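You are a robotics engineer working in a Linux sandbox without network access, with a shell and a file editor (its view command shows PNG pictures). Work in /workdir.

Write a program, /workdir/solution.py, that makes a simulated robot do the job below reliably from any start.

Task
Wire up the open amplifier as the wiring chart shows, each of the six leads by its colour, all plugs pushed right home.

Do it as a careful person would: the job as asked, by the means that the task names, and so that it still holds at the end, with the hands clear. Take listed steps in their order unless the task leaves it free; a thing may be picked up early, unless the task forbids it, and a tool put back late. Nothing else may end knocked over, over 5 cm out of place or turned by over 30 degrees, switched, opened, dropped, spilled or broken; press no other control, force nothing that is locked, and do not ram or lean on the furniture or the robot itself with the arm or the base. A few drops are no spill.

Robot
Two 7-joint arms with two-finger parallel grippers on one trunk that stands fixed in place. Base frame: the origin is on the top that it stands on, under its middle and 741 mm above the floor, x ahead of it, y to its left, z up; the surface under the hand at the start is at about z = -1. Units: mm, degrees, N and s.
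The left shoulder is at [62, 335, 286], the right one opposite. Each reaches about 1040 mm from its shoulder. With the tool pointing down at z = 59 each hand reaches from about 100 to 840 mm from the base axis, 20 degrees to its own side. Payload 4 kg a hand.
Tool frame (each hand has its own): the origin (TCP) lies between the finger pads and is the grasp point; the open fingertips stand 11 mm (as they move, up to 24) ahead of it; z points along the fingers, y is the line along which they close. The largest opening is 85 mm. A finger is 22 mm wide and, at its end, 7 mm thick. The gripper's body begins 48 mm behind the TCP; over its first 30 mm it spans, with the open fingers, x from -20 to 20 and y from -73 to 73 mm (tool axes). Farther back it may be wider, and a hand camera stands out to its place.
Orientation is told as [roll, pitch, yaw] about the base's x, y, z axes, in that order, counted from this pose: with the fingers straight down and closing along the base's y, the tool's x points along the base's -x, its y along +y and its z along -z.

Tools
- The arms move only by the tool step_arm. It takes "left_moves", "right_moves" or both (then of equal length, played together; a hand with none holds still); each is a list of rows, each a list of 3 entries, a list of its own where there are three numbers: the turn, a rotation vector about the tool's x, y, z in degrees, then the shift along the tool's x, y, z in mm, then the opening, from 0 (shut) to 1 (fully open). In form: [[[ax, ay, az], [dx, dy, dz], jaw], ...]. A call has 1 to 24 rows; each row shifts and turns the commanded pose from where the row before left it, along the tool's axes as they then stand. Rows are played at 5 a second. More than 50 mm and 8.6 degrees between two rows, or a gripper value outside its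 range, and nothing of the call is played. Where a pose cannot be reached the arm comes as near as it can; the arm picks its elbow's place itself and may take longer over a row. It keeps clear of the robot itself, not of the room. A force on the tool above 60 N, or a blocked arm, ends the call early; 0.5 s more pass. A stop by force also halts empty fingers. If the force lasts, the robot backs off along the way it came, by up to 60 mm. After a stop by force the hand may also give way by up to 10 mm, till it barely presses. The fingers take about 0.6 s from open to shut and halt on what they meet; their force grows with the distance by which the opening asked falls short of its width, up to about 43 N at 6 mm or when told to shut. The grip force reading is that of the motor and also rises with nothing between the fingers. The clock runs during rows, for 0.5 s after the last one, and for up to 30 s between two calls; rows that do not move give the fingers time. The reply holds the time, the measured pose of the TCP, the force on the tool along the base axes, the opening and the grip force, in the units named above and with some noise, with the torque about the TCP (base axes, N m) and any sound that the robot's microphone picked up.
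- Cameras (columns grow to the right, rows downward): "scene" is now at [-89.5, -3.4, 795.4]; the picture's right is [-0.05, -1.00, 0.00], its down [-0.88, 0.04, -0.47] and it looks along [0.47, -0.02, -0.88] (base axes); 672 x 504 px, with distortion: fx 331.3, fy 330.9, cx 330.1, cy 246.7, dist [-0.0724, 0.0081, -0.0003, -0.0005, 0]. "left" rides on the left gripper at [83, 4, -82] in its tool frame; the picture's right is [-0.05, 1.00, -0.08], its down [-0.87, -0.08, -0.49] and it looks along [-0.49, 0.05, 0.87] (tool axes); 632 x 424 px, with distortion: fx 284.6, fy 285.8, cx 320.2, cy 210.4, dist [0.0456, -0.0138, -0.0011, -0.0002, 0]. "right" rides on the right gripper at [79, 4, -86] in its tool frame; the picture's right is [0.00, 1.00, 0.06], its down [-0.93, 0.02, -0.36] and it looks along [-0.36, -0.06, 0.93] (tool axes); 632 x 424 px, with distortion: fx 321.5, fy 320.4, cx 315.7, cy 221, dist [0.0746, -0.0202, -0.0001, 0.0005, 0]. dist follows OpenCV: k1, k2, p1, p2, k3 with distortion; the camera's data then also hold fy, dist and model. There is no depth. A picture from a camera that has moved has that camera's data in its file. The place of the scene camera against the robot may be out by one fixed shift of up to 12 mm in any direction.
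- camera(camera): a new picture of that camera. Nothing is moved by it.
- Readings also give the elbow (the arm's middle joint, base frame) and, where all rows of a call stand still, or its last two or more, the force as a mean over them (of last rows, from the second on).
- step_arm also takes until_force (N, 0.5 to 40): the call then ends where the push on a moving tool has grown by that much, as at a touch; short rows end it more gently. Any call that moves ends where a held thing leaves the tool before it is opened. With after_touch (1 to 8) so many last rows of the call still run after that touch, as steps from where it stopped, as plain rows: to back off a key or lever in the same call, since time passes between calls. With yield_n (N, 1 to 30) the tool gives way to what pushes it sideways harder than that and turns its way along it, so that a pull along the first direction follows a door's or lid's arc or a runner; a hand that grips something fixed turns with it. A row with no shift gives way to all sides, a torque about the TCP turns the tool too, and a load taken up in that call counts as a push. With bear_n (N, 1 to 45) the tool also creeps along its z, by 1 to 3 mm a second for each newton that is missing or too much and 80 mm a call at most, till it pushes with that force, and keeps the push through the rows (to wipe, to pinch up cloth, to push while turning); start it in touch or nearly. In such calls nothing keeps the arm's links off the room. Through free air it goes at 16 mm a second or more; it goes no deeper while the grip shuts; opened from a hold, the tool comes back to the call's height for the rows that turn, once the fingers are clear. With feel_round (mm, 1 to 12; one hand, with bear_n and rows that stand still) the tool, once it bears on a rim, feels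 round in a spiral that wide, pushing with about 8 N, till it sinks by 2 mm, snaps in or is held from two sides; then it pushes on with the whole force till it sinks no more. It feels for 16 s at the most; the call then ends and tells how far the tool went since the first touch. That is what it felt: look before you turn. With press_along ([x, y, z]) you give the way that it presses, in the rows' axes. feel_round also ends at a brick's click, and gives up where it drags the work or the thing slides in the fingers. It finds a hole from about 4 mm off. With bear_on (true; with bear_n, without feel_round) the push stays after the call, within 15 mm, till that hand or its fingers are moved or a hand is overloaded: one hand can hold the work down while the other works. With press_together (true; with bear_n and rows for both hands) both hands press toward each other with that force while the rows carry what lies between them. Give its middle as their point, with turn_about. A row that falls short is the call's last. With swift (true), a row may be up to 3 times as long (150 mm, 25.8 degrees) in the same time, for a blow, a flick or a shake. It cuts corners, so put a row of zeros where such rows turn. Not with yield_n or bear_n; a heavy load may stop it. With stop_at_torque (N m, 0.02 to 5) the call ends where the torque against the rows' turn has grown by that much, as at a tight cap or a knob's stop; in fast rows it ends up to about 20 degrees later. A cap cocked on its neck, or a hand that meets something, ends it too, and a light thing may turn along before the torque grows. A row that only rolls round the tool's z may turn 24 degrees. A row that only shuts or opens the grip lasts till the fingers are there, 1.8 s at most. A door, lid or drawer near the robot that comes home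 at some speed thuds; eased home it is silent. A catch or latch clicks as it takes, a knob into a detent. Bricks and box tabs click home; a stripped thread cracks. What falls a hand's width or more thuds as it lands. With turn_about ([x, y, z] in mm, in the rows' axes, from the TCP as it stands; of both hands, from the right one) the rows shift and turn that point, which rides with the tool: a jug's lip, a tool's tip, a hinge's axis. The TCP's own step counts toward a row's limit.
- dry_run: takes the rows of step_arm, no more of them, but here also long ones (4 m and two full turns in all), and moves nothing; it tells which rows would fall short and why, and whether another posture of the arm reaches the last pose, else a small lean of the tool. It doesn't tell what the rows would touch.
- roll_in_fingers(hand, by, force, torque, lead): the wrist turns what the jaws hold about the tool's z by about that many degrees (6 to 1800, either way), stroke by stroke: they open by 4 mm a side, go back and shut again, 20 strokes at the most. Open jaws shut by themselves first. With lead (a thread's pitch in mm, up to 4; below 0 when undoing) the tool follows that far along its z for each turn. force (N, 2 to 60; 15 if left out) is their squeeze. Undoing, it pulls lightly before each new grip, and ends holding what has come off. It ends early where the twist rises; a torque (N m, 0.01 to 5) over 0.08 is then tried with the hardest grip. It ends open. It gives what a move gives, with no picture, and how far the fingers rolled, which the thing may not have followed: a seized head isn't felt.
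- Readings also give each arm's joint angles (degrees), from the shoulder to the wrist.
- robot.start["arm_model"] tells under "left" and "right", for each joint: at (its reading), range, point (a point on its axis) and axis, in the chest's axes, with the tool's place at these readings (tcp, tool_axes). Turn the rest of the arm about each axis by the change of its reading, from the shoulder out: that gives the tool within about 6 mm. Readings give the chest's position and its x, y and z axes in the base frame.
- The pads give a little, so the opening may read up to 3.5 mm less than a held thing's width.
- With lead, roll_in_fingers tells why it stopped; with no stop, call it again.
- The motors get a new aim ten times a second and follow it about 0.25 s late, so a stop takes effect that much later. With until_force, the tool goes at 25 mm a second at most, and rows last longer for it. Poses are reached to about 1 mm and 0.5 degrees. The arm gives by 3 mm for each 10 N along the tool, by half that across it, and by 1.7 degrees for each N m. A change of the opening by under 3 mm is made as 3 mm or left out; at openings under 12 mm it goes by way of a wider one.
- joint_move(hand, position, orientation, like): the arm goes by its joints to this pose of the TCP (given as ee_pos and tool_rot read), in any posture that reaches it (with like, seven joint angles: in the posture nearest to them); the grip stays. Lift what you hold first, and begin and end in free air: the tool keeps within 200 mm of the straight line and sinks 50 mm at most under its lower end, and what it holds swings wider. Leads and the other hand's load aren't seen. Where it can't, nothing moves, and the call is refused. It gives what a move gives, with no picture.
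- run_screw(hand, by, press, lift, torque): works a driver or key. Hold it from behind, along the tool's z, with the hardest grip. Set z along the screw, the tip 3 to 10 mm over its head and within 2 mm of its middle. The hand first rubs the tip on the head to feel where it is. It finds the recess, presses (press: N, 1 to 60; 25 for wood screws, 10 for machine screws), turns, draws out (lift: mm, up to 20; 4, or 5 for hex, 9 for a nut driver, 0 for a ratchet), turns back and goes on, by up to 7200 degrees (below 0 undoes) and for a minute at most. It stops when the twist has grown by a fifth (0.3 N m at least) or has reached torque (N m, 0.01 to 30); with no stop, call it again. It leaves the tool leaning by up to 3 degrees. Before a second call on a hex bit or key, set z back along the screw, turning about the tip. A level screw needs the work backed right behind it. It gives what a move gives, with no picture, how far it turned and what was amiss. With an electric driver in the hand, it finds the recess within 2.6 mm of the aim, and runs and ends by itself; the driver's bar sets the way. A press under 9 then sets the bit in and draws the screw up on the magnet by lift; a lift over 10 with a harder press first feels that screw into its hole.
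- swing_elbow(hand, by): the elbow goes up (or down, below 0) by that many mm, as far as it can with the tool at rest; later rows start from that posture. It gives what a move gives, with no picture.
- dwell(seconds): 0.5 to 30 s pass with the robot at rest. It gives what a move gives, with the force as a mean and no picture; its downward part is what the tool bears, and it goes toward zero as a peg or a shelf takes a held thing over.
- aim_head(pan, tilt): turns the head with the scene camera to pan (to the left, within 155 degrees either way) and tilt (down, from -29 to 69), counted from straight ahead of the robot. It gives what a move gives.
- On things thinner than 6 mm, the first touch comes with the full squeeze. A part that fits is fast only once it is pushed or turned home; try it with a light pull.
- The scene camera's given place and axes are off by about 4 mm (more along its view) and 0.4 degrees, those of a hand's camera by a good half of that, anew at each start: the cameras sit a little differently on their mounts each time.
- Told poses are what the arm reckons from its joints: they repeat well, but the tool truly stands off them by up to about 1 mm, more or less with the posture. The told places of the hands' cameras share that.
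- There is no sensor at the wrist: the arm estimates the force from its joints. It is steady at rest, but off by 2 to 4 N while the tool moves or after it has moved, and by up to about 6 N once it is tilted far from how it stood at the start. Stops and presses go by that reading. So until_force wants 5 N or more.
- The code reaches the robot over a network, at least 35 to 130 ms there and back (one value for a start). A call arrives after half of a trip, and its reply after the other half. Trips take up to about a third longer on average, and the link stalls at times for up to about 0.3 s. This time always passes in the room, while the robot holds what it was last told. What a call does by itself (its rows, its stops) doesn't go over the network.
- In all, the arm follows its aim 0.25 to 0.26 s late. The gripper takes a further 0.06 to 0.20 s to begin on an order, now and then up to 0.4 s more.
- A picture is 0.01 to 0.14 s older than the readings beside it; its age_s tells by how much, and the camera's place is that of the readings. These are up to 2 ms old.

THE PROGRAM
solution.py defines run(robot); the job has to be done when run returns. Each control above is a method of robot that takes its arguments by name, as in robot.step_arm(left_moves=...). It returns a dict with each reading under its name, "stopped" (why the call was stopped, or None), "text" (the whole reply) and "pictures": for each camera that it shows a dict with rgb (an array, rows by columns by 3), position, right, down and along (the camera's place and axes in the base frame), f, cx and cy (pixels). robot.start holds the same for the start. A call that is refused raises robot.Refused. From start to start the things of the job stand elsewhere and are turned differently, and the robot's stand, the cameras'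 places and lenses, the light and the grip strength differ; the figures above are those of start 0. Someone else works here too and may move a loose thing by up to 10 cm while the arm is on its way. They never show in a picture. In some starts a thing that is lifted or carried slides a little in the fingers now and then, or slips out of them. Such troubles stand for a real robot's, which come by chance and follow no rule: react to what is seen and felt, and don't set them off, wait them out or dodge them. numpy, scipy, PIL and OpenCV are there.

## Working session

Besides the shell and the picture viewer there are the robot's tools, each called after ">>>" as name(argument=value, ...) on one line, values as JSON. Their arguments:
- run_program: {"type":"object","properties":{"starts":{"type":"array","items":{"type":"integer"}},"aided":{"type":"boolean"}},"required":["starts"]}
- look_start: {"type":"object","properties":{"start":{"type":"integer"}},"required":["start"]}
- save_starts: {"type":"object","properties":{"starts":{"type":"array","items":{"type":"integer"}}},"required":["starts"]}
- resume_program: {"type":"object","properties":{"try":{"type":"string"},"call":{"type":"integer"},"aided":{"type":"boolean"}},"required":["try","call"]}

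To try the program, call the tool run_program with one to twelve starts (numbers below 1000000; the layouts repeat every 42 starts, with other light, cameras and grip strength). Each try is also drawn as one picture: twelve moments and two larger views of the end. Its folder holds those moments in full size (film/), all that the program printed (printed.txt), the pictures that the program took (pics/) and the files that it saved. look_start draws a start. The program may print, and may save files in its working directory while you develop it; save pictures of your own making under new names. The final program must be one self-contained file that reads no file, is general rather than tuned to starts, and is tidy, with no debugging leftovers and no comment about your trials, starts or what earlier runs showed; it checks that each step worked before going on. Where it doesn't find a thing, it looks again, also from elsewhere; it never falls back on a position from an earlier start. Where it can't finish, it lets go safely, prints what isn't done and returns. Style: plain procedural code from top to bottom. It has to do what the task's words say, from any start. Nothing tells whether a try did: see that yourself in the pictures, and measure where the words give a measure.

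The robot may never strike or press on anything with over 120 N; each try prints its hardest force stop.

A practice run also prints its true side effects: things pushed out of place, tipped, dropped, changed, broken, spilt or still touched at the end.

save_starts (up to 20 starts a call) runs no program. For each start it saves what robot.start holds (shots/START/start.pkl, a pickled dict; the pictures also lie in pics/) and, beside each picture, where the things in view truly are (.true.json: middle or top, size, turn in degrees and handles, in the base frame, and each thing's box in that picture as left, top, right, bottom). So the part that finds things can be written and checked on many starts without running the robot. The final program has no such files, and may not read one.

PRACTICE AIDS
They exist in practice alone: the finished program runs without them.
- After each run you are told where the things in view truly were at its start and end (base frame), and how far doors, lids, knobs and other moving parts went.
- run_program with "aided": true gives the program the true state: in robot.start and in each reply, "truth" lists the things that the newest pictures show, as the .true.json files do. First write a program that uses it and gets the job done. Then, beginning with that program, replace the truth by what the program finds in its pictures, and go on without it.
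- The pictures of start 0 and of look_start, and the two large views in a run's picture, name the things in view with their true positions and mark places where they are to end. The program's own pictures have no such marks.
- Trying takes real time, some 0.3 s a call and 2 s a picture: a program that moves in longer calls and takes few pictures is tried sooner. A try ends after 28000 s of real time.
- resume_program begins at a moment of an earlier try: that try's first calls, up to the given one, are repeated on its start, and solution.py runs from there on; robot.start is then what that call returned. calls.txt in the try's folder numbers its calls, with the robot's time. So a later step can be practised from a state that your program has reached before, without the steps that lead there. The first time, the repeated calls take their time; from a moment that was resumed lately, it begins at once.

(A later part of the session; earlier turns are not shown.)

```bash
cd /workdir && wc -l src/*.py && cat src/00_head.py src/10_arm.py src/20_move.py
```

```text
  119 src/00_head.py
  235 src/10_arm.py
  174 src/20_move.py
  416 src/30_see.py
  248 src/40_plan.py
  320 src/50_job.py
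 1512 total
"""Wire up the open amplifier as its wiring chart shows.

The hand cameras survey the amplifier, read the chart and find the leads.  A plug that lies on the bench is taken with
the hand leaning toward its cord, so that a quarter turn stands it upright over its socket; where that grip is out of
reach, the plug is first laid down in a better place.  A plug counts as home once its snap is heard and it bears firmly.
Lengths are in mm, joint angles and leans in degrees, other angles in radians.
"""
from types import SimpleNamespace

import cv2
import numpy as np
from scipy import ndimage
from scipy.optimize import least_squares, linear_sum_assignment
from scipy.spatial.transform import Rotation

HANDS = ("right", "left")
UP = np.array([0.0, 0.0, 1.0])
TOOL_DOWN = np.diag([-1.0, 1.0, -1.0])
FULL_GAP = 85.0
FINGERTIP = 23.5
PAD_HALF_WIDTH = 11.0
GRIP_DEPTH = 5.6

# The amplifier at its nominal size, from its middle: (toward its back, toward its left); heights are above the bench.
SOCKET_NAMES = ("PLAYER OUT", "TONE IN", "TONE OUT", "POWER IN", "POWER DC", "POWER A", "POWER B",
                "MAINS AC", "SUPPLY AC", "SUPPLY DC", "SPEAKERS A", "SPEAKERS B")
SOCKETS = np.array([(-60, 120), (-60, 56), (-60, 10), (-72, -46), (-28, -46), (-60, -88), (-60, -130),
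                    (28, 85), (28, 25), (28, -25), (28, -83), (28, -127)], float)
JACK_SOCKETS = (0, 1, 2, 3)
SOCKET_HEIGHT = 44.0
CASE_HALF = np.array([105.0, 160.0])
BOARDS = (((-95, -5, 90, 150), (50, 70, 135)), ((-95, -5, -15, 80), (35, 110, 60)),
          ((-95, -5, -150, -25), (140, 35, 35)), ((5, 95, 60, 150), (80, 80, 85)),
          ((5, 95, -50, 50), (130, 95, 35)), ((5, 95, -150, -60), (40, 42, 50)))
CASE_PARTS = (((-105, 105, -160, 160), 36), ((-117, -105, -140, -50), 27), ((37, 93, 84, 142), 65),
              ((63, 79, 31, 47), 51), ((63, 79, -47, -31), 51))
# The chart draws the amplifier to scale; this is its sheet in the same measure.
CHART_SHEET = (-110, 135, -175, 175)

# A plug at its nominal size.  Its place is the middle of the face that the pin stands on, its axis points along the pin.
PLUG_RADIUS = 6.4
PLUG_BODY = 25.0
PLUG_SLEEVE = 7.5
CORD_RADIUS = 1.5
CORD_LENGTH = 212.0
HANG_LENGTH = 240.0
LOOP_HEIGHT = 160.0

# All that the program knows of the robot and the bench.
W = SimpleNamespace()


# ---------------------------------------------------------------- geometry

def unit(v):
    v = np.asarray(v, float)
    return v / np.maximum(np.linalg.norm(v, axis=-1, keepdims=True), 1e-9)


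def norm(v):
    return np.linalg.norm(v, axis=-1)


def turn(axis, angle):
    """Rotation matrices about one axis by an array of angles."""
    k = np.cross(np.eye(3), axis)
    angle = np.asarray(angle, float)[..., None, None]
    return np.eye(3) + np.sin(angle) * k + (1 - np.cos(angle)) * (k @ k)


def rotvec(R):
    return Rotation.from_matrix(R).as_rotvec()


def heading(angle):
    return np.stack([np.cos(angle), np.sin(angle), np.zeros(np.shape(angle))], -1)


def at_height(xy, z):
    xy = np.asarray(xy, float)[..., :2]
    return np.concatenate([xy, np.broadcast_to(z, xy.shape[:-1])[..., None]], -1)


def grid(*axes):
    return np.stack(np.meshgrid(*axes, indexing="ij"), -1).astype(float)


def in_box(xy, box, margin=0.0):
    return ((xy[..., 0] > box[0] - margin) & (xy[..., 0] < box[1] + margin)
            & (xy[..., 1] > box[2] - margin) & (xy[..., 1] < box[3] + margin))


def segment_distance(points, a, b):
    a, b = np.asarray(a, float), np.asarray(b, float)
    t = np.clip((points - a) @ (b - a) / max((b - a) @ (b - a), 1e-9), 0, 1)
    return norm(points - a - t[..., None] * (b - a))


def disc(radius):
    size = 2 * int(round(radius)) + 1
    return cv2.getStructuringElement(cv2.MORPH_ELLIPSE, (size, size))


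def from_amp(xy, height):
    """Base-frame points of nominal places on the amplifier."""
    return W.scale * at_height(xy, height) @ turn(UP, W.amp_yaw).T + at_height(W.amp_middle, W.bench)


def to_amp(points):
    return (np.asarray(points)[..., :2] - W.amp_middle) @ turn(UP, W.amp_yaw)[:2, :2] / W.scale


def socket_top(socket):
    return from_amp(SOCKETS[socket], SOCKET_HEIGHT)


def off_case(points):
    """How far points lie outside the amplifier's outline."""
    return W.scale * norm(np.maximum(np.abs(to_amp(points)) - CASE_HALF, 0))


# ---------------------------------------------------------------- the arms' kinematics

def arm_model(start, hand):
    told = start["arm_model"][hand]
    arm = SimpleNamespace(at=np.array(told["at"]), axes=unit(told["axis"]), tool=np.array(told["tool_axes"]).T,
                          points=np.vstack([told["point"], told["tcp"]]) + start["chest position"])
    arm.low, arm.high = np.array(told["range"]).T + [[7, 7, 7, 16, 7, 6, 7], [-7, -7, -7, -4, -7, -6, -7]]
    arm.signs = np.array([np.sign(arm.axes[i] @ (arm.points[i + 1] - arm.points[i])) for i in (0, 2, 4, 6)])
    upright, _, arm.upright_tool = forward(arm, np.zeros(7))
    arm.shoulder = np.array([upright[0, 0], upright[0, 1], upright[1, 2]])
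    arm.lengths = np.diff(upright[1::2, 2])
    return arm


def forward(arm, q):
    """Points on the seven joints and the TCP, the joints' axes and the tool's axes, for an array of postures."""
    q = np.asarray(q, float)
    R = np.broadcast_to(np.eye(3), q.shape[:-1] + (3, 3))
    points, axes = [np.broadcast_to(arm.points[0], q.shape[:-1] + (3,))], []
    for i in range(7):
        axes.append(R @ arm.axes[i])
        R = R @ turn(arm.axes[i], np.radians(q[..., i] - arm.at[i]))
        points.append(points[-1] + R @ (arm.points[i + 1] - arm.points[i]))
    return np.stack(points, -2), np.stack(axes, -2), R @ arm.tool


def inverse(arm, p, R, swing):
    """Postures for an array of poses, with the elbow swung by that angle from its highest place."""
    upper, fore, hand = arm.lengths
    wrist = p - hand * R[..., 2] - arm.shoulder
    reach = np.clip(norm(wrist), 120, upper + fore - 0.1)[..., None]
    out = unit(wrist)
    high = unit(UP - out * out[..., 2:])
    side = high * np.cos(swing) + np.cross(out, high) * np.sin(swing)
    along = (upper ** 2 + reach ** 2 - fore ** 2) / (2 * reach)
    elbow = along * out + np.sqrt(upper ** 2 - along ** 2) * side
    frame, q = np.eye(3), []
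    for link in (elbow / upper, (reach * out - elbow) / fore, R[..., 2]):
        local = np.einsum("...ji,...j->...i", frame, link)
        q += [np.arctan2(local[..., 1], local[..., 0]), np.arccos(np.clip(local[..., 2], -1, 1))]
        frame = frame @ turn(UP, q[-2]) @ turn([0.0, 1.0, 0.0], q[-1])
    rest = np.swapaxes(frame, -1, -2) @ R @ arm.upright_tool.T
    q = np.degrees(np.stack(q + [np.arctan2(rest[..., 1, 0], rest[..., 0, 0])], -1))
    q[..., ::2] *= arm.signs
    return q


def other(hand):
    return HANDS[1 - HANDS.index(hand)]


def joints(hand):
    return np.array(W.reading[hand + "_joint angles"])


def measured_pose(hand):
    R = Rotation.from_euler("xyz", W.reading[hand + "_tool_rot"], degrees=True).as_matrix() @ TOOL_DOWN
    return np.array(W.reading[hand + "_ee_pos"]), R


def rest_posture(hand):
    """Folded up beside the work."""
    return np.array([-12, -8, 0, 76, 0, 106, 120] if hand == "right" else [-35, -8, 0, 76, 0, 106, -120], float)


# ---------------------------------------------------------------- clearances

CELL = 2.0
MAP_CORNER = np.array([-300.0, -800.0])
MAP_XY = grid(np.arange(560), np.arange(950)) * CELL + MAP_CORNER
MAST = (((0, 0, 0), (0, 0, 50), 50), ((-80, 0, 100), (45, 0, 100), 36), ((0, 0, 100), (-140, 0, 800), 30),
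        ((-130, 0, 800), (-110, 0, 820), 80))
ROBOT_PARTS = (((-135, 79, -27, 27), 115), ((-150, 15, -27, 27), 800), ((-10, 118, 262, 398), 25),
               ((-10, 118, -398, -262), 25))


def cells(points):
    index = np.rint((np.asarray(points)[..., :2] - MAP_CORNER) / CELL).astype(int)
    return np.clip(index[..., 0], 0, MAP_XY.shape[0] - 1), np.clip(index[..., 1], 0, MAP_XY.shape[1] - 1)


def update_heights():
    """Maps of how high things stand above the bench: as they are, and widened for the hand and for the arm."""
    height = np.where(W.clutter, 40, 0).astype(np.float32)
    for foot, top in (((0, 0), 115), (W.arm["left"].shoulder[:2], 340), (W.arm["right"].shoulder[:2], 340)):
        height[norm(MAP_XY - foot) < 55] = top
    for box, top in ROBOT_PARTS:
        height = np.maximum(height, top * in_box(MAP_XY, box), dtype=np.float32)
    local = to_amp(MAP_XY)
    near = in_box(local, CASE_PARTS[0][0], 60)
    local, tops, loops = local[near], height[near], np.zeros(near.sum())
    for box, top in CASE_PARTS:
        tops[in_box(local, box)] = top * W.scale
    for socket, place in enumerate(SOCKETS):
        tops[np.abs(local - place).max(-1) < 9.5] = SOCKET_HEIGHT * W.scale
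        if socket in W.seated:
            tops[norm(local - place) < 7] = (SOCKET_HEIGHT + PLUG_BODY) * W.scale
            tops[norm(local - place) < 4] = (SOCKET_HEIGHT + PLUG_BODY + PLUG_SLEEVE + 2) * W.scale
            loops[norm(local - place) < 40] = LOOP_HEIGHT
    height[near] = tops
    behind, beside = np.moveaxis((MAP_XY - W.chart.foot) @ turn(UP, W.chart.yaw)[:2, :2], -1, 0)
    half_width = CHART_SHEET[3] * W.chart.scale + 4
    stands = (behind > -4) & ((np.abs(beside) < half_width) | (beside < -half_width - 200))
    height[stands] = np.minimum(10 + (behind[stands] + 4) / np.tan(W.chart.lean), 275)
    height[behind > 190] = 2000
    W.heights = [cv2.dilate(height, disc(reach / CELL)) for reach in (2, 8, 46)]
    W.loops = np.zeros_like(height)
    W.loops[near] = loops


def box_points(x, y, z, spacing):
    """Points on the faces of a box that is given by its three ranges."""
    axes = [np.linspace(a, b, max(2, int(np.ceil(abs(b - a) / spacing)) + 1)) for a, b in (x, y, z)]
    inner = np.zeros([len(a) for a in axes], bool)
    inner[1:-1, 1:-1, 1:-1] = True
    return grid(*axes)[~inner]


def hand_points(hand, gap):
    """Points on the two fingertips and on the rest of the hand, in the tool's frame."""
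    half = gap / 2
    tip = np.vstack([box_points((-11, 11), (half, half + 7), (18, FINGERTIP), 6),
                     box_points((-11, 11), (half, half + 12), (-11, 14), 8)])
    links = np.vstack([box_points((-16, 16), (half + 3, half + 24), (-34, -16), 16),
                       box_points((-19, 19), (7, 54 + half / 2), (-78, -50), 16)])
    x, y, z = W.camera_mount[hand]
    ring = grid(np.radians(np.arange(0, 360, 24)), (-98, -116, -134, -152, -175, -200)).reshape(-1, 2)
    body = [links, links * [1, -1, 1], 39 * heading(ring[:, 0]) + ring[:, 1:] * UP,
            box_points((-56, -40), (-16, 16), (-120, -77), 16), box_points((56, 72), (-46, 46), (-165, -128), 16),
            box_points((x - 10, x + 14), (y - 20, y + 20), (z - 22, z + 5), 14)]
    return np.vstack([tip, tip * [1, -1, 1]]), np.vstack(body)


def hand_clearance(hand, p, R, gap):
    """For an array of poses: the free height under the fingertips (the bare bench aside), under the rest of the hand,
    and over the loops of the leads that are plugged in."""
    tips, body = (p[:, None] + points @ np.swapaxes(R, 1, 2) - W.bench * UP for points in hand_points(hand, gap))
    under = W.heights[0][cells(tips)]
    whole = np.concatenate([tips[:, ::8], body], 1)
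    return ((tips[..., 2] - np.where(under > 0, under, -100)).min(1), (body[..., 2] - W.heights[1][cells(body)]).min(1),
            (whole[..., 2] - W.loops[cells(whole)]).min(1))


def arm_balls(points):
    """Middles and radii of balls along the arm, from the upper arm to the fingers."""
    links = ((1, 3, 0.5, 50), (1, 3, 0.75, 50), (1, 3, 1.0, 55), (3, 5, 0.25, 48), (3, 5, 0.5, 45), (3, 5, 0.75, 45),
             (5, 7, 0.0, 52), (5, 7, 0.2, 44), (5, 7, 0.38, 42), (5, 7, 0.55, 58), (5, 7, 0.78, 56), (5, 7, 1.0, 24))
    balls = np.stack([points[..., a, :] * (1 - t) + points[..., b, :] * t for a, b, t, _ in links], -2)
    return balls, np.array([link[3] for link in links])


def robot_gaps(hand, points, other_posture):
    """How far each ball of the arm is from the mast, from the other arm and from the arm's own base."""
    balls, radii = arm_balls(points)
    far = forward(W.arm[other(hand)], other_posture)[0]
    rods = MAST + ((far[0] * [1, 1, 0], far[1], 70), (far[1], far[3], 70), (far[3], far[5], 50), (far[5], far[7], 75))
    gaps = np.min([segment_distance(balls, a, b) - radius for a, b, radius in rods], 0)
    shoulder = W.arm[hand].shoulder
    gaps[..., 5:] = np.minimum(gaps[..., 5:], segment_distance(balls[..., 5:, :], shoulder * [1, 1, 0], shoulder) - 55)
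    return gaps - radii


def arm_clearance(hand, q, other_posture):
    """The least distance of the arm from the robot and from the room, for an array of postures."""
    points = forward(W.arm[hand], q)[0]
    balls, radii = arm_balls(points)
    above = (balls[..., 2] - W.bench - W.heights[2][cells(balls)] - 0.6 * radii)[..., :9]
    beside = balls[..., 1] - min(W.arm["right"].shoulder[1] - 110, W.amp_middle[1] - 650)
    return np.min([gaps.min(-1) for gaps in (robot_gaps(hand, points, other_posture), above, beside)], 0)


def postures(hand, p, R):
    """The best posture for each pose and its cost, which is infinite where there is no clear one."""
    arm = W.arm[hand]
    best, least = np.zeros((len(p), 7)), np.full(len(p), np.inf)
    for swing in (0.0, 0.35, -0.35, 0.7, -0.7):
        todo = np.flatnonzero(least > 2 * abs(swing) + 0.3)
        q = inverse(arm, p[todo], R[todo], swing)
        room = np.minimum(q - arm.low, arm.high - q).min(-1)
        todo, q, room = todo[room > 0], q[room > 0], room[room > 0]
        clear = arm_clearance(hand, q, rest_posture(other(hand)))
        cost = (2 * abs(swing) + 2 * np.maximum(1 - room / 12, 0) + 2 * np.maximum(1 - clear / 40, 0)
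                + 2 * np.maximum(1 - q[:, 5] / 20, 0) + np.where(clear > 8, 0, np.inf))
        better = cost < least[todo]
        best[todo[better]], least[todo[better]] = q[better], cost[better]
    return best, least


def stand_off(p, R):
    """Where the hand comes from, and goes back to, when it works at a pose."""
    return p - 40 * R[..., 2] + 30 * UP


def rate_poses(hand, p, R, gap):
    """Postures and costs of poses at the work: the arm reaches them from their stand-offs, and the hand is clear."""
    q, cost = postures(hand, p, R)
    for ok in np.array_split(np.flatnonzero(np.isfinite(cost)), 1 + len(p) // 2000):
        tips, body, loops = hand_clearance(hand, p[ok], R[ok], gap)
        cost[ok] += np.where((tips > 0) & (body > 3), 2 * np.maximum(1 - body / 18, 0) - np.minimum(loops, 0) / 35, np.inf)
        ok = ok[np.isfinite(cost[ok])]
        back = stand_off(p[ok], R[ok])
        back_q, back_cost = postures(hand, back, R[ok])
        clear = (np.abs(back_q - q[ok]).max(-1) < 100) & (np.minimum(*hand_clearance(hand, back, R[ok], gap)[:2]) > 0)
        cost[ok] += np.where(clear, 0.3 * back_cost, np.inf)
    return q, cost


def grip_pose(point, axis, side, lean, flip=1.0):
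    """Tool poses that pinch a rod at a point with the corners of the pads.

    The hand stands on the given side of the rod and leans back from square by the given angle, away from where the
    axis points.  With flip = 1 its camera is on the side that the axis points to.
    """
    lean = np.radians(np.asarray(lean, float))[..., None]
    z = np.sin(lean) * axis - np.cos(lean) * side
    across = np.cos(lean) * axis + np.sin(lean) * side
    x = np.asarray(flip)[..., None] * across
    slant = np.maximum(np.abs(lean), 1e-3)
    chord_middle = (np.minimum(GRIP_DEPTH / np.tan(slant), 2 * PAD_HALF_WIDTH) - GRIP_DEPTH * np.tan(slant)) / 2
    way = np.where(lean < 0, -1, 1)
    corner = point - way * chord_middle * axis - GRIP_DEPTH * side
    return corner + way * PAD_HALF_WIDTH * across - FINGERTIP * z, np.stack([x, np.cross(z, x), z], -1)


def tip_height(p, R):
    return p[..., 2] + FINGERTIP * R[..., 2, 2] - PAD_HALF_WIDTH * np.abs(R[..., 2, 0]) - W.bench


def pick_pose(point, axis, lean, flip=1.0):
    """Tool poses that pinch a lead from above, as deeply as the bench allows."""
    side = unit(UP - axis * axis[..., 2:])
    p, R = grip_pose(point, axis, side, lean, flip)
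    return p + np.maximum(0.8 - tip_height(p, R), 0)[..., None] * side / side[..., 2:], R


# ---------------------------------------------------------------- moving

def order(control, **arguments):
    """One call to the robot.  Keeps its readings and sounds, and tells whether it ran through."""
    W.reading = control(**arguments)
    W.sounds += " " + str(W.reading.get("heard", ""))
    return not W.reading["stopped"] and "out of reach" not in W.reading["text"]


def heard(sound):
    """Whether this sound has come since it was last asked for."""
    came, W.sounds = sound in W.sounds, W.sounds.replace(sound, "")
    return came


def rows_along(hand, poses, stride, most_turn=8.3):
    rows = []
    p, R = measured_pose(hand)
    for next_p, next_R in poses:
        spin = rotvec(R.T @ next_R)
        count = max(1, int(np.ceil(max(norm(next_p - p) / stride, np.degrees(norm(spin)) / most_turn))))
        for i in range(count):
            axes = R @ Rotation.from_rotvec(spin * i / count).as_matrix()
            rows.append([np.degrees(spin / count).tolist(), ((next_p - p) @ axes / count).tolist(),
                         W.gap[hand] / FULL_GAP])
        p, R = next_p, next_R
    return rows


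def in_reach(hand, poses):
    try:
        return "fall short" not in W.robot.dry_run(**{hand + "_moves": rows_along(hand, poses, 1000, 180)})["text"]
    except W.robot.Refused:
        return False


def follow(hand, poses, stride=40.0, **stops):
    rows = rows_along(hand, poses, stride)
    return all(order(W.robot.step_arm, **{hand + "_moves": rows[i:i + 24]}, **stops) for i in range(0, len(rows), 24))


def shift(hand, by, stride=20.0, **stops):
    p, R = measured_pose(hand)
    return follow(hand, [(p + by, R)], stride, **stops)


def come_down(hand, p, R, rises):
    """Comes down over a pose in short steps, each of which takes out the error that the last one left."""
    return all(follow(hand, [(p + rise * UP, R)], 15.0) for rise in rises)


def set_gap(hand, gap):
    W.gap[hand] = gap
    order(W.robot.step_arm, **{hand + "_moves": [[[0, 0, 0], [0, 0, 0], gap / FULL_GAP]]})
    return W.reading[hand + "_finger_gap"]


def free_room(hand, q):
    """For an array of postures: the clearance of the arm, the free height under the hand and that over the loops."""
    points, _, R = forward(W.arm[hand], q)
    tips, body, loops = hand_clearance(hand, points[:, -1], R, max(W.gap[hand], 13))
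    return np.stack([arm_clearance(hand, q, joints(other(hand))),
                     np.min([tips, body, tip_height(points[:, -1], R)], 0), loops], 1)


def joint_path(hand, goal):
    """A clear run of postures from the present one to the goal, found by growing a random tree from each; or None."""
    arm, ends = W.arm[hand], np.array([joints(hand), goal])
    room_at_ends = free_room(hand, ends) - 3

    def clear_part(a, b):
        path = np.linspace(a, b, 2 + int(np.abs(b - a).max() / 4))
        away = np.maximum(np.abs(path[:, None] - ends).max(-1, keepdims=True) - 15, 0)
        clear = (free_room(hand, path) > np.minimum((6, 30, 5), (room_at_ends + 0.5 * away).min(1))).all(1)
        return path[np.argmin(np.r_[clear[1:], False])]

    def grow(tree, target):
        branch = min(tree, key=lambda branch: norm((branch[-1] - target) * (3, 3, 2, 2, 1, 1, 0.5)))
        tree.append(branch + [clear_part(branch[-1], target)])
        return tree[-1][-1]

    trees = [[ends[0]]], [[ends[1]]]
    for attempt in range(500):
        target = ends[0] + W.random.random() * (goal - ends[0]) + W.random.normal(size=7) * min(2 * attempt, 45)
        tip = grow(trees[attempt % 2], np.clip(target, arm.low, arm.high) if attempt else goal)
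        if np.allclose(grow(trees[1 - attempt % 2], tip), tip):
            ahead, path = trees[0][-1][1:] + trees[1][-1][-2::-1], [ends[0]]
            while ahead:
                far = max(i for i, q in enumerate(ahead) if not i or np.allclose(clear_part(path[-1], q), q))
                path, ahead = path + [ahead[far]], ahead[far + 1:]
            return path
    return None


def swing_to(hand, start, q, goal=None):
    """Moves by the joints, in legs that are so short that the tool stays near a straight line."""
    points, _, R = forward(W.arm[hand], np.linspace(start, q, 12))
    track = points[:, -1]
    if segment_distance(track, track[0], track[-1]).max() > 130 or track[:, 2].min() < track[[0, -1], 2].min() - 30:
        return swing_to(hand, start, (start + q) / 2) and swing_to(hand, (start + q) / 2, q, goal)
    poses = list(zip(track, R))[1:-1] + [goal or (track[-1], R[-1])]
    angles = Rotation.from_matrix(poses[-1][1] @ TOOL_DOWN).as_euler("xyz", degrees=True)
    try:
        return order(W.robot.joint_move, hand=hand, position=poses[-1][0].tolist(), orientation=angles.tolist(),
                     like=q.tolist())
    except W.robot.Refused:
        return in_reach(hand, poses) and follow(hand, poses)


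def travel(hand, q, goal=None):
    """Brings an empty hand to a posture, or to a pose in about that posture."""
    path = joint_path(hand, q)
    return path is not None and all(swing_to(hand, a, b, goal if b is path[-1] else None)
                                    for a, b in zip(path, path[1:]))


def go_to(hand, p, R):
    """Brings an empty hand to a pose, with the other arm out of the way."""
    q, cost = postures(hand, p[None], R[None])
    return bool(np.isfinite(cost[0])) and rest(other(hand)) and travel(hand, q[0], (p, R))


def rest(hand):
    return np.abs(joints(hand) - rest_posture(hand)).max() < 12 or travel(hand, rest_posture(hand))


def carry_path(hand, held, stations, goal_q, bulge):
    """Postures and poses that take a held point through stations, each a place and a share of the turn to goal_q.

    The place is kept to, the turn only as far as the joints allow.
    """
    arm, start = W.arm[hand], joints(hand)
    q, path, poses = start, [], []
    for (a, done), (b, due) in zip(stations, stations[1:]):
        count = int(np.ceil(max(norm(b - a) / 30, (due - done) * np.abs(goal_q - start).max() / 6, 1)))
        for t in np.linspace(0, 1, count + 1)[1:]:
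            place, share = a + t * (b - a), done + t * (due - done)
            wanted = forward(arm, start + share * (goal_q - start) + np.sin(np.pi * share) * bulge)[2]
            for _ in range(3):
                points, axes, R = forward(arm, q)
                tip = points[-1] + R @ held
                slopes = np.hstack([np.cross(axes, tip - points[:-1]), 60 * axes]).T
                miss = np.r_[place - tip, 60 * rotvec(wanted @ R.T)]
                for _ in range(2):
                    next_q = q + np.degrees(slopes.T @ np.linalg.solve(slopes @ slopes.T + 40 * np.eye(6), miss))
                    slopes = slopes * ((next_q > arm.low - 2) & (next_q < arm.high + 2))
                q = np.clip(next_q, arm.low - 2, arm.high + 2)
            path.append(q)
            poses.append((place - R @ held, R))
    return np.array(path), poses


def plan_carry(hand, held, stations, goal_q, goal_R):
    """Poses that bring a held point through stations and the tool to goal_R, or None where the arm can't do it."""
    for attempt in range(6):
        path, poses = carry_path(hand, held, stations, goal_q, W.random.normal(size=7) * min(10 * attempt, 22))
        room = free_room(hand, path)[:, :2]
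        if norm(rotvec(poses[-1][1].T @ goal_R)) < 0.1 and (room > np.minimum(room[[0, -1]].min(0) - 3, 5)).all():
            poses[-1] = (stations[-1][0] - goal_R @ held, goal_R)
            if in_reach(hand, poses[::-(1 + len(poses) // 23)][::-1]):
                return poses
    return None


def withdraw(hand):
    """Takes an open hand back from the work, and up."""
    p, R = measured_pose(hand)
    back = stand_off(p, R)
    for rise in (90, 40, 0):
        poses = [(p - 25 * R[:, 2] + 4 * UP, R), (back, R), (back + rise * UP, R)]
        if not rise or in_reach(hand, poses):
            return follow(hand, poses, 16.0)
```

```bash
cd /workdir && cat src/50_job.py
```

```text
# ---------------------------------------------------------------- handling the plugs

# Where the pin is tried, from the expected middle of the hole: (toward the hand, along the line of the fingers).
PROBES = ((0, 0), (2.6, 0), (-2.6, 0), (1.3, 2.3), (-1.3, -2.3), (1.3, -2.3), (-1.3, 2.3), (5.2, 0), (-5.2, 0))
PAD_CORNER = np.array([PAD_HALF_WIDTH, 0.0, FINGERTIP])
# A plug that stands in a socket can be taken this much deeper than one on the bench.
DEEPER = 4.0


def holds(hand, back=GRIP_BACK):
    return abs(W.reading[hand + "_finger_gap"] - opening(back, 0)) < 1.7


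def let_go(hand):
    set_gap(hand, opening())
    withdraw(hand)


def forget_lead(colour, last_seen):
    """Takes a lead that has been carried off out of the maps, and notes where to look for it."""
    W.ground[W.ground == ground_code(colour)] = BARE
    W.plugs = [plug for plug in W.plugs if plug.colour != colour]
    W.last_seen[colour] = last_seen


def take_up(pick):
    """Closes the fingers on a plug that lies on the bench.  Gives the place of its face in the tool's frame, or None."""
    hand = pick.hand

    def pose_on(plug):
        return pick_pose(plug.face - pick.back * W.scale * plug.axis, plug.axis, pick.lean, pick.flip)

    W.tried_grips.append((hand, pick.plug.face - pick.back * W.scale * pick.plug.axis, pick.lean))
    p, R = pose_on(pick.plug)
    set_gap(hand, max(pick.gap, opening()))
    if not go_to(hand, stand_off(p, R), R):
        return None
    plug = refine_plug([take(hand)], pick.plug, 6)
    if plug is None:
        return None
    p, R = pose_on(plug)
    if pick.gap < W.gap[hand]:
        set_gap(hand, pick.gap)
    on_the_bench = tip_height(p, R) < 1.8
    if come_down(hand, p, R, (28, 15)):
        follow(hand, [(p - 5 * UP * on_the_bench, R)], 4.0, until_force=6)
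        short = measured_pose(hand)[0][2] - p[2]
        if short < 2.5:
            shift(hand, UP * (0.8 if on_the_bench else -short))
            set_gap(hand, 0.0)
            if holds(hand, pick.back):
                p, R = measured_pose(hand)
                return (plug.face - p) @ R * [1, 0, 1]
            set_gap(hand, pick.gap)
    withdraw(hand)
    return None


def put_down(hand, p, R):
    follow(hand, [(p - 3 * UP, R)], 4.0, until_force=6)
    let_go(hand)


def move_plug(move):
    """Lays a plug in a better place."""
    hand, face = move.hand, take_up(move)
    if face is None:
        return
    p, R = measured_pose(hand)
    for end_p, end_R, end_q in move.onward:
        here, there = p + R @ face, end_p + end_R @ face
        stations = ((here, 0), (here + 25 * UP, 0), (here + 50 * UP, 0.1), (there + 50 * UP, 1), (there + 10 * UP, 1))
        poses = plan_carry(hand, face, stations, end_q, end_R)
        if poses:
            arrived = follow(hand, poses, 25.0)
            W.last_seen[move.plug.colour] = measured_pose(hand)[0]
            return put_down(hand, end_p, end_R) if arrived else let_go(hand)
    let_go(hand)


def route_to_socket(here, option, lead_in):
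    """The stations of a plug's face from where it is to a point over its socket.

    The first plug of a lead goes so high that the other one hangs clear, covering the distance lead_in as it rises.
    It keeps that plug outside the case, sets it down at the landing and tows it in from there.
    """
    top = socket_top(option.socket)
    if option.landing is None:
        return ((here, 0), (here + 20 * UP, 0), (at_height(0.85 * here + 0.15 * top, top[2] + 65), 0.25),
                (at_height(0.5 * here + 0.5 * top, top[2] + 85), 0.85), (top + 10 * option.side + 62 * UP, 1))
    hang, way = top + option.landing, unit(option.landing)
    corners = []
    if off_case(np.linspace(here, hang, 30)[4:-4]).min() == 0 and off_case(here) > 0:
        corners = [from_amp((-CASE_HALF[0] - 45, np.clip(to_amp(end)[1], -CASE_HALF[1] - 30, CASE_HALF[1] + 30)), 0)
                   for end in (here, hang)]
    plan = at_height([here] + corners + [hang], 0.0)
    plan[0] += lead_in * unit(at_height(W.amp_middle, 0.0) - plan[0])
    under = cells(np.linspace(plan[:-1], plan[1:], 30))
    plan[:, 2] = W.bench + HANG_LENGTH * W.scale + np.clip(np.maximum(W.heights[2][under], W.loops[under]).max(), 30, 130)
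    gone = np.r_[0, np.cumsum(norm(np.diff(plan, axis=0)))]
    return ([(here, 0), (here + 40 * UP, 0)] + list(zip(plan, 0.3 + 0.5 * gone / gone[-1]))
            + [(at_height(hang, W.bench + 0.85 * HANG_LENGTH * W.scale), 0.93), (hang - 30 * way + TOW_HEIGHT * UP, 1),
               (top + 15 * way + TOW_HEIGHT * UP, 1)])


def plan_delivery(hand, face, options):
    """The first of some deliveries that the arm can make from where it holds a plug, with its poses; or None."""
    p, R = measured_pose(hand)
    for option in options[:6] + options[6:40:3]:
        for lead_in in (0, 70):
            option.poses = plan_carry(hand, face, route_to_socket(p + R @ face, option, lead_in), option.q, option.R)
            if option.poses:
                return option
    return None


def sight_socket(sightings, socket):
    """The top of a socket as the hand's camera has seen it from close by."""
    def misses(x):
        return np.concatenate([x / 2.0] + [(hole_misses(view, holes, x) / [[0.35 if hole[0] == socket else 1.2]
                                                                           for hole in holes]).ravel()
                                           for view, holes in sightings if holes])

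    return socket_top(socket) + least_squares(misses, np.zeros(3), loss="soft_l1", f_scale=2.0).x


def level(hand):
    return measured_pose(hand)[0][2]


def touch_down(hand, most):
    """Goes down until the hand bears lightly on something, by so many millimetres at the most.  Gives its level."""
    shift(hand, -most * UP, 1.5, until_force=6)
    shift(hand, -2 * UP)
    return level(hand)


def bear_down(hand, most, lowest, steady):
    """Pushes down in small steps until a snap, a force or a level; then eases off.  A steady hand takes out what it
    wanders sideways.  Gives the force at which the snap came, or None."""
    start, idle = measured_pose(hand)[0], W.reading[hand + "_contact_force"][2]
    sent, force, snapped = np.zeros(3), 0.0, None
    for _ in range(24):
        snapped = force if heard("snap") else None
        step = (start - measured_pose(hand)[0]) * [0.6, 0.6, 0] * steady - 2.0 * UP
        sent += step
        if not shift(hand, step):
            break
        force = W.reading[hand + "_contact_force"][2] - idle
        if snapped is not None or level(hand) < lowest or force > most:
            shift(hand, 0.8 * (measured_pose(hand)[0] - start - sent))
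            break
    return force if heard("snap") else snapped
# ---------------------------------------------------------------- keeping track

# Places on the bench, in the amplifier's measure, from which the leads are looked for.
LOOKOUTS = (((60, -290), "right"), ((-130, -270), "right"), ((-210, -70), "right"),
            ((-210, 70), "left"), ((-130, 270), "left"), ((70, 290), "left"))


def working_hand():
    return max(HANDS, key=lambda hand: np.abs(joints(hand) - rest_posture(hand)).max())


def look_down(hand, point, distance):
    return go_and_look(hand, point, distance) or go_and_look(other(hand), point, distance)


def search_amp():
    """Looks round for the amplifier with the head, the arms out of the way."""
    for hand in HANDS:
        rest(hand)
    for pan in (0, 25, -25):
        order(W.robot.aim_head, pan=pan, tilt=60)
        if spot_amp(take("scene")):
            return True
    return False


def inspect_amp():
    """Follows the amplifier if it has been moved, and strikes off the plugs that are no longer in their sockets."""
    view = look_down(working_hand(), from_amp((-20, 0), 70), 300)
    if view and 3 * len(find_holes(view, 6)) < len(SOCKETS) - len(W.seated):
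        middle, yaw = W.amp_middle, W.amp_yaw
        if (spot_amp(view) or search_amp()) and norm(W.amp_middle - middle) + 100 * abs(W.amp_yaw - yaw) > 12:
            update_heights()
            view = look_down(view.camera, from_amp((-20, 0), 70), 300) or view
        else:
            W.amp_middle, W.amp_yaw = middle, yaw
        for search in (16, 5):
            holes = find_holes(view, search)
            if holes:
                fit_amp([(view, holes)], False)
    for socket, _, _ in find_holes(view, 4, list(W.seated)) if view else []:
        forget_lead(W.seated.pop(socket), socket_top(socket))
    update_heights()


def find_lead(colour, hand):
    """Takes a fresh look at a lead's loose plugs and measures them.  Searches the bench if they are gone."""
    spots = [middle_of(plug) for plug in loose_plugs(colour)]
    if len(spots) == 2 and norm(spots[0] - spots[1]) < 130:
        spots = [np.mean(spots, 0)]
    if colour in W.last_seen:
        spots.insert(0, W.last_seen.pop(colour))
    looks = [(hand, on_bench(spot), distance) for distance in (230, 350) for spot in spots]
    wide = [(who, from_amp(place, PLUG_RADIUS), 340) for place, who in LOOKOUTS]
    if anchor_of(colour) is not None:
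        wide = sorted(wide, key=lambda look: norm(look[1] - socket_top(anchor_of(colour))))[:3]
    for look in looks + wide:
        views = [look_down(*look)]
        if views[0]:
            survey(views[0])
            update_heights()
            fresh = [plug for plug in loose_plugs(colour) if plug.view is views[0]]
            measured = list(filter(None, [measure_plug(views[0].camera, plug, views) for plug in fresh]))
            W.plugs = [plug for plug in W.plugs if all(plug is not old for old in fresh)] + measured
            if measured:
                return True
    return False


def wire_lead(colour):
    """Works on one lead until it is done, or for as long as there is something to try."""
    for _ in range(9):
        if not open_sockets(colour):
            return
        guess = best_pick(colour, deliveries(colour)) if loose_plugs(colour) and colour not in W.last_seen else None
        pick = move = None
        if find_lead(colour, guess.hand if guess else working_hand()):
            options = deliveries(colour)
            pick = best_pick(colour, options)
            least = min((option.cost for hand in HANDS for by_lean in options[hand] for option in by_lean), default=0)
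            move = best_move(colour, options) if pick is None or pick.cost > least + 6.5 else None
        if move and (pick is None or move.cost + 4.5 < pick.cost):
            move_plug(move)
            continue
        if pick:
            plug_in(pick)
        elif anchor_of(colour) is not None and (pull := best_pull(colour)):
            replug(colour, pull)
        else:
            return
        inspect_amp()


# ---------------------------------------------------------------- the job

def set_up(robot):
    vars(W).clear()
    W.robot, W.reading, W.sounds, W.random = robot, robot.start, "", np.random.default_rng(0)
    W.arm = {hand: arm_model(robot.start, hand) for hand in HANDS}
    W.gap = dict.fromkeys(HANDS, FULL_GAP)
    W.camera_fix = {camera: np.zeros(6) for camera in HANDS + ("scene",)}
    W.white = dict.fromkeys(HANDS, np.array([1.05, 1.03, 0.92]))
    W.camera_mount = {hand: (robot.start["pictures"][hand]["position"] - measured_pose(hand)[0]) @ measured_pose(hand)[1]
                      for hand in HANDS}
    W.scale, W.bench, W.wiring, W.seated = 1.0, -3.0, None, {}
    W.plugs, W.last_seen, W.tried_grips, W.tried_sides, W.tried_landings = [], {}, [], [], []
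    W.heights, W.loops = [np.full(MAP_XY.shape[:2], 200.0)] * 3, np.zeros(MAP_XY.shape[:2])
    W.clutter = np.zeros(MAP_XY.shape[:2], bool)
    W.ground = np.full(MAP_XY.shape[:2], UNSEEN, np.int8)


def study_bench():
    """Measures the amplifier with both hands' cameras, reads the chart and maps the leads."""
    if not (spot_amp(as_view("scene", W.robot.start["pictures"]["scene"])) or search_amp()):
        return False
    W.chart = SimpleNamespace(foot=W.amp_middle + [125, 0], yaw=0.0, scale=1.5, lean=np.radians(30))
    update_heights()
    sightings, views = [], []
    for hand in HANDS:
        way = 1 if hand == "left" else -1
        colours = []
        for across, distance, yaw in ((0, 300, 0), (-60 * way, 240, way * np.pi / 2), (60 * way, 240, -way * np.pi / 2)):
            view = go_and_look(hand, from_amp((-20, across), SOCKET_HEIGHT + 5), distance, (0, -across / 120, -1), yaw)
            for search in (20, 5):
                holes = find_holes(view, search) if view else []
                if len(holes) > 3:
                    fit_amp(sightings + [(view, holes)], True)
            if len(holes) > 3:
                sightings.append((view, holes))
                colours += [hole[2] / hole[2].mean() for hole in holes]
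                W.white[hand] = np.median(colours, 0)
        update_heights()
        for sideways in (0, 0.4, -0.4):
            if W.wiring is None:
                view = go_and_look(hand, at_height(W.amp_middle + [110, 0], W.bench + 150), 290, (1, sideways, -0.8), 0)
                score, chart = spot_chart(view) if view else (0, None)
                if score > 0.6:
                    W.chart, W.wiring = chart, read_chart(view, chart)
                    update_heights()
        views += [go_and_look(hand, from_amp(place, 30), 320) for place, who in LOOKOUTS if who == hand]
    for view in filter(None, views):
        survey(view)
    update_heights()
    return len(sightings) > 1 and W.wiring is not None


def wiring_turn(colour):
    """The leads are wired from the middle of the case outward, so that the hand need not reach across finished ones."""
    back, left = SOCKETS[list(W.wiring[colour])].mean(0)
    return abs(left) - 0.8 * back


def run(robot):
    set_up(robot)
    if not study_bench():
        print("Not done: the amplifier or its wiring chart could not be made out; no lead is plugged in.")
        return
    for _ in range(2):
        for colour in sorted(W.wiring, key=wiring_turn):
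            wire_lead(colour)
    for hand in HANDS:
        rest(hand)
    for colour in W.wiring:
        for socket in open_sockets(colour):
            print(f"Not done: the {colour} lead is not plugged into {SOCKET_NAMES[socket]}.")
```

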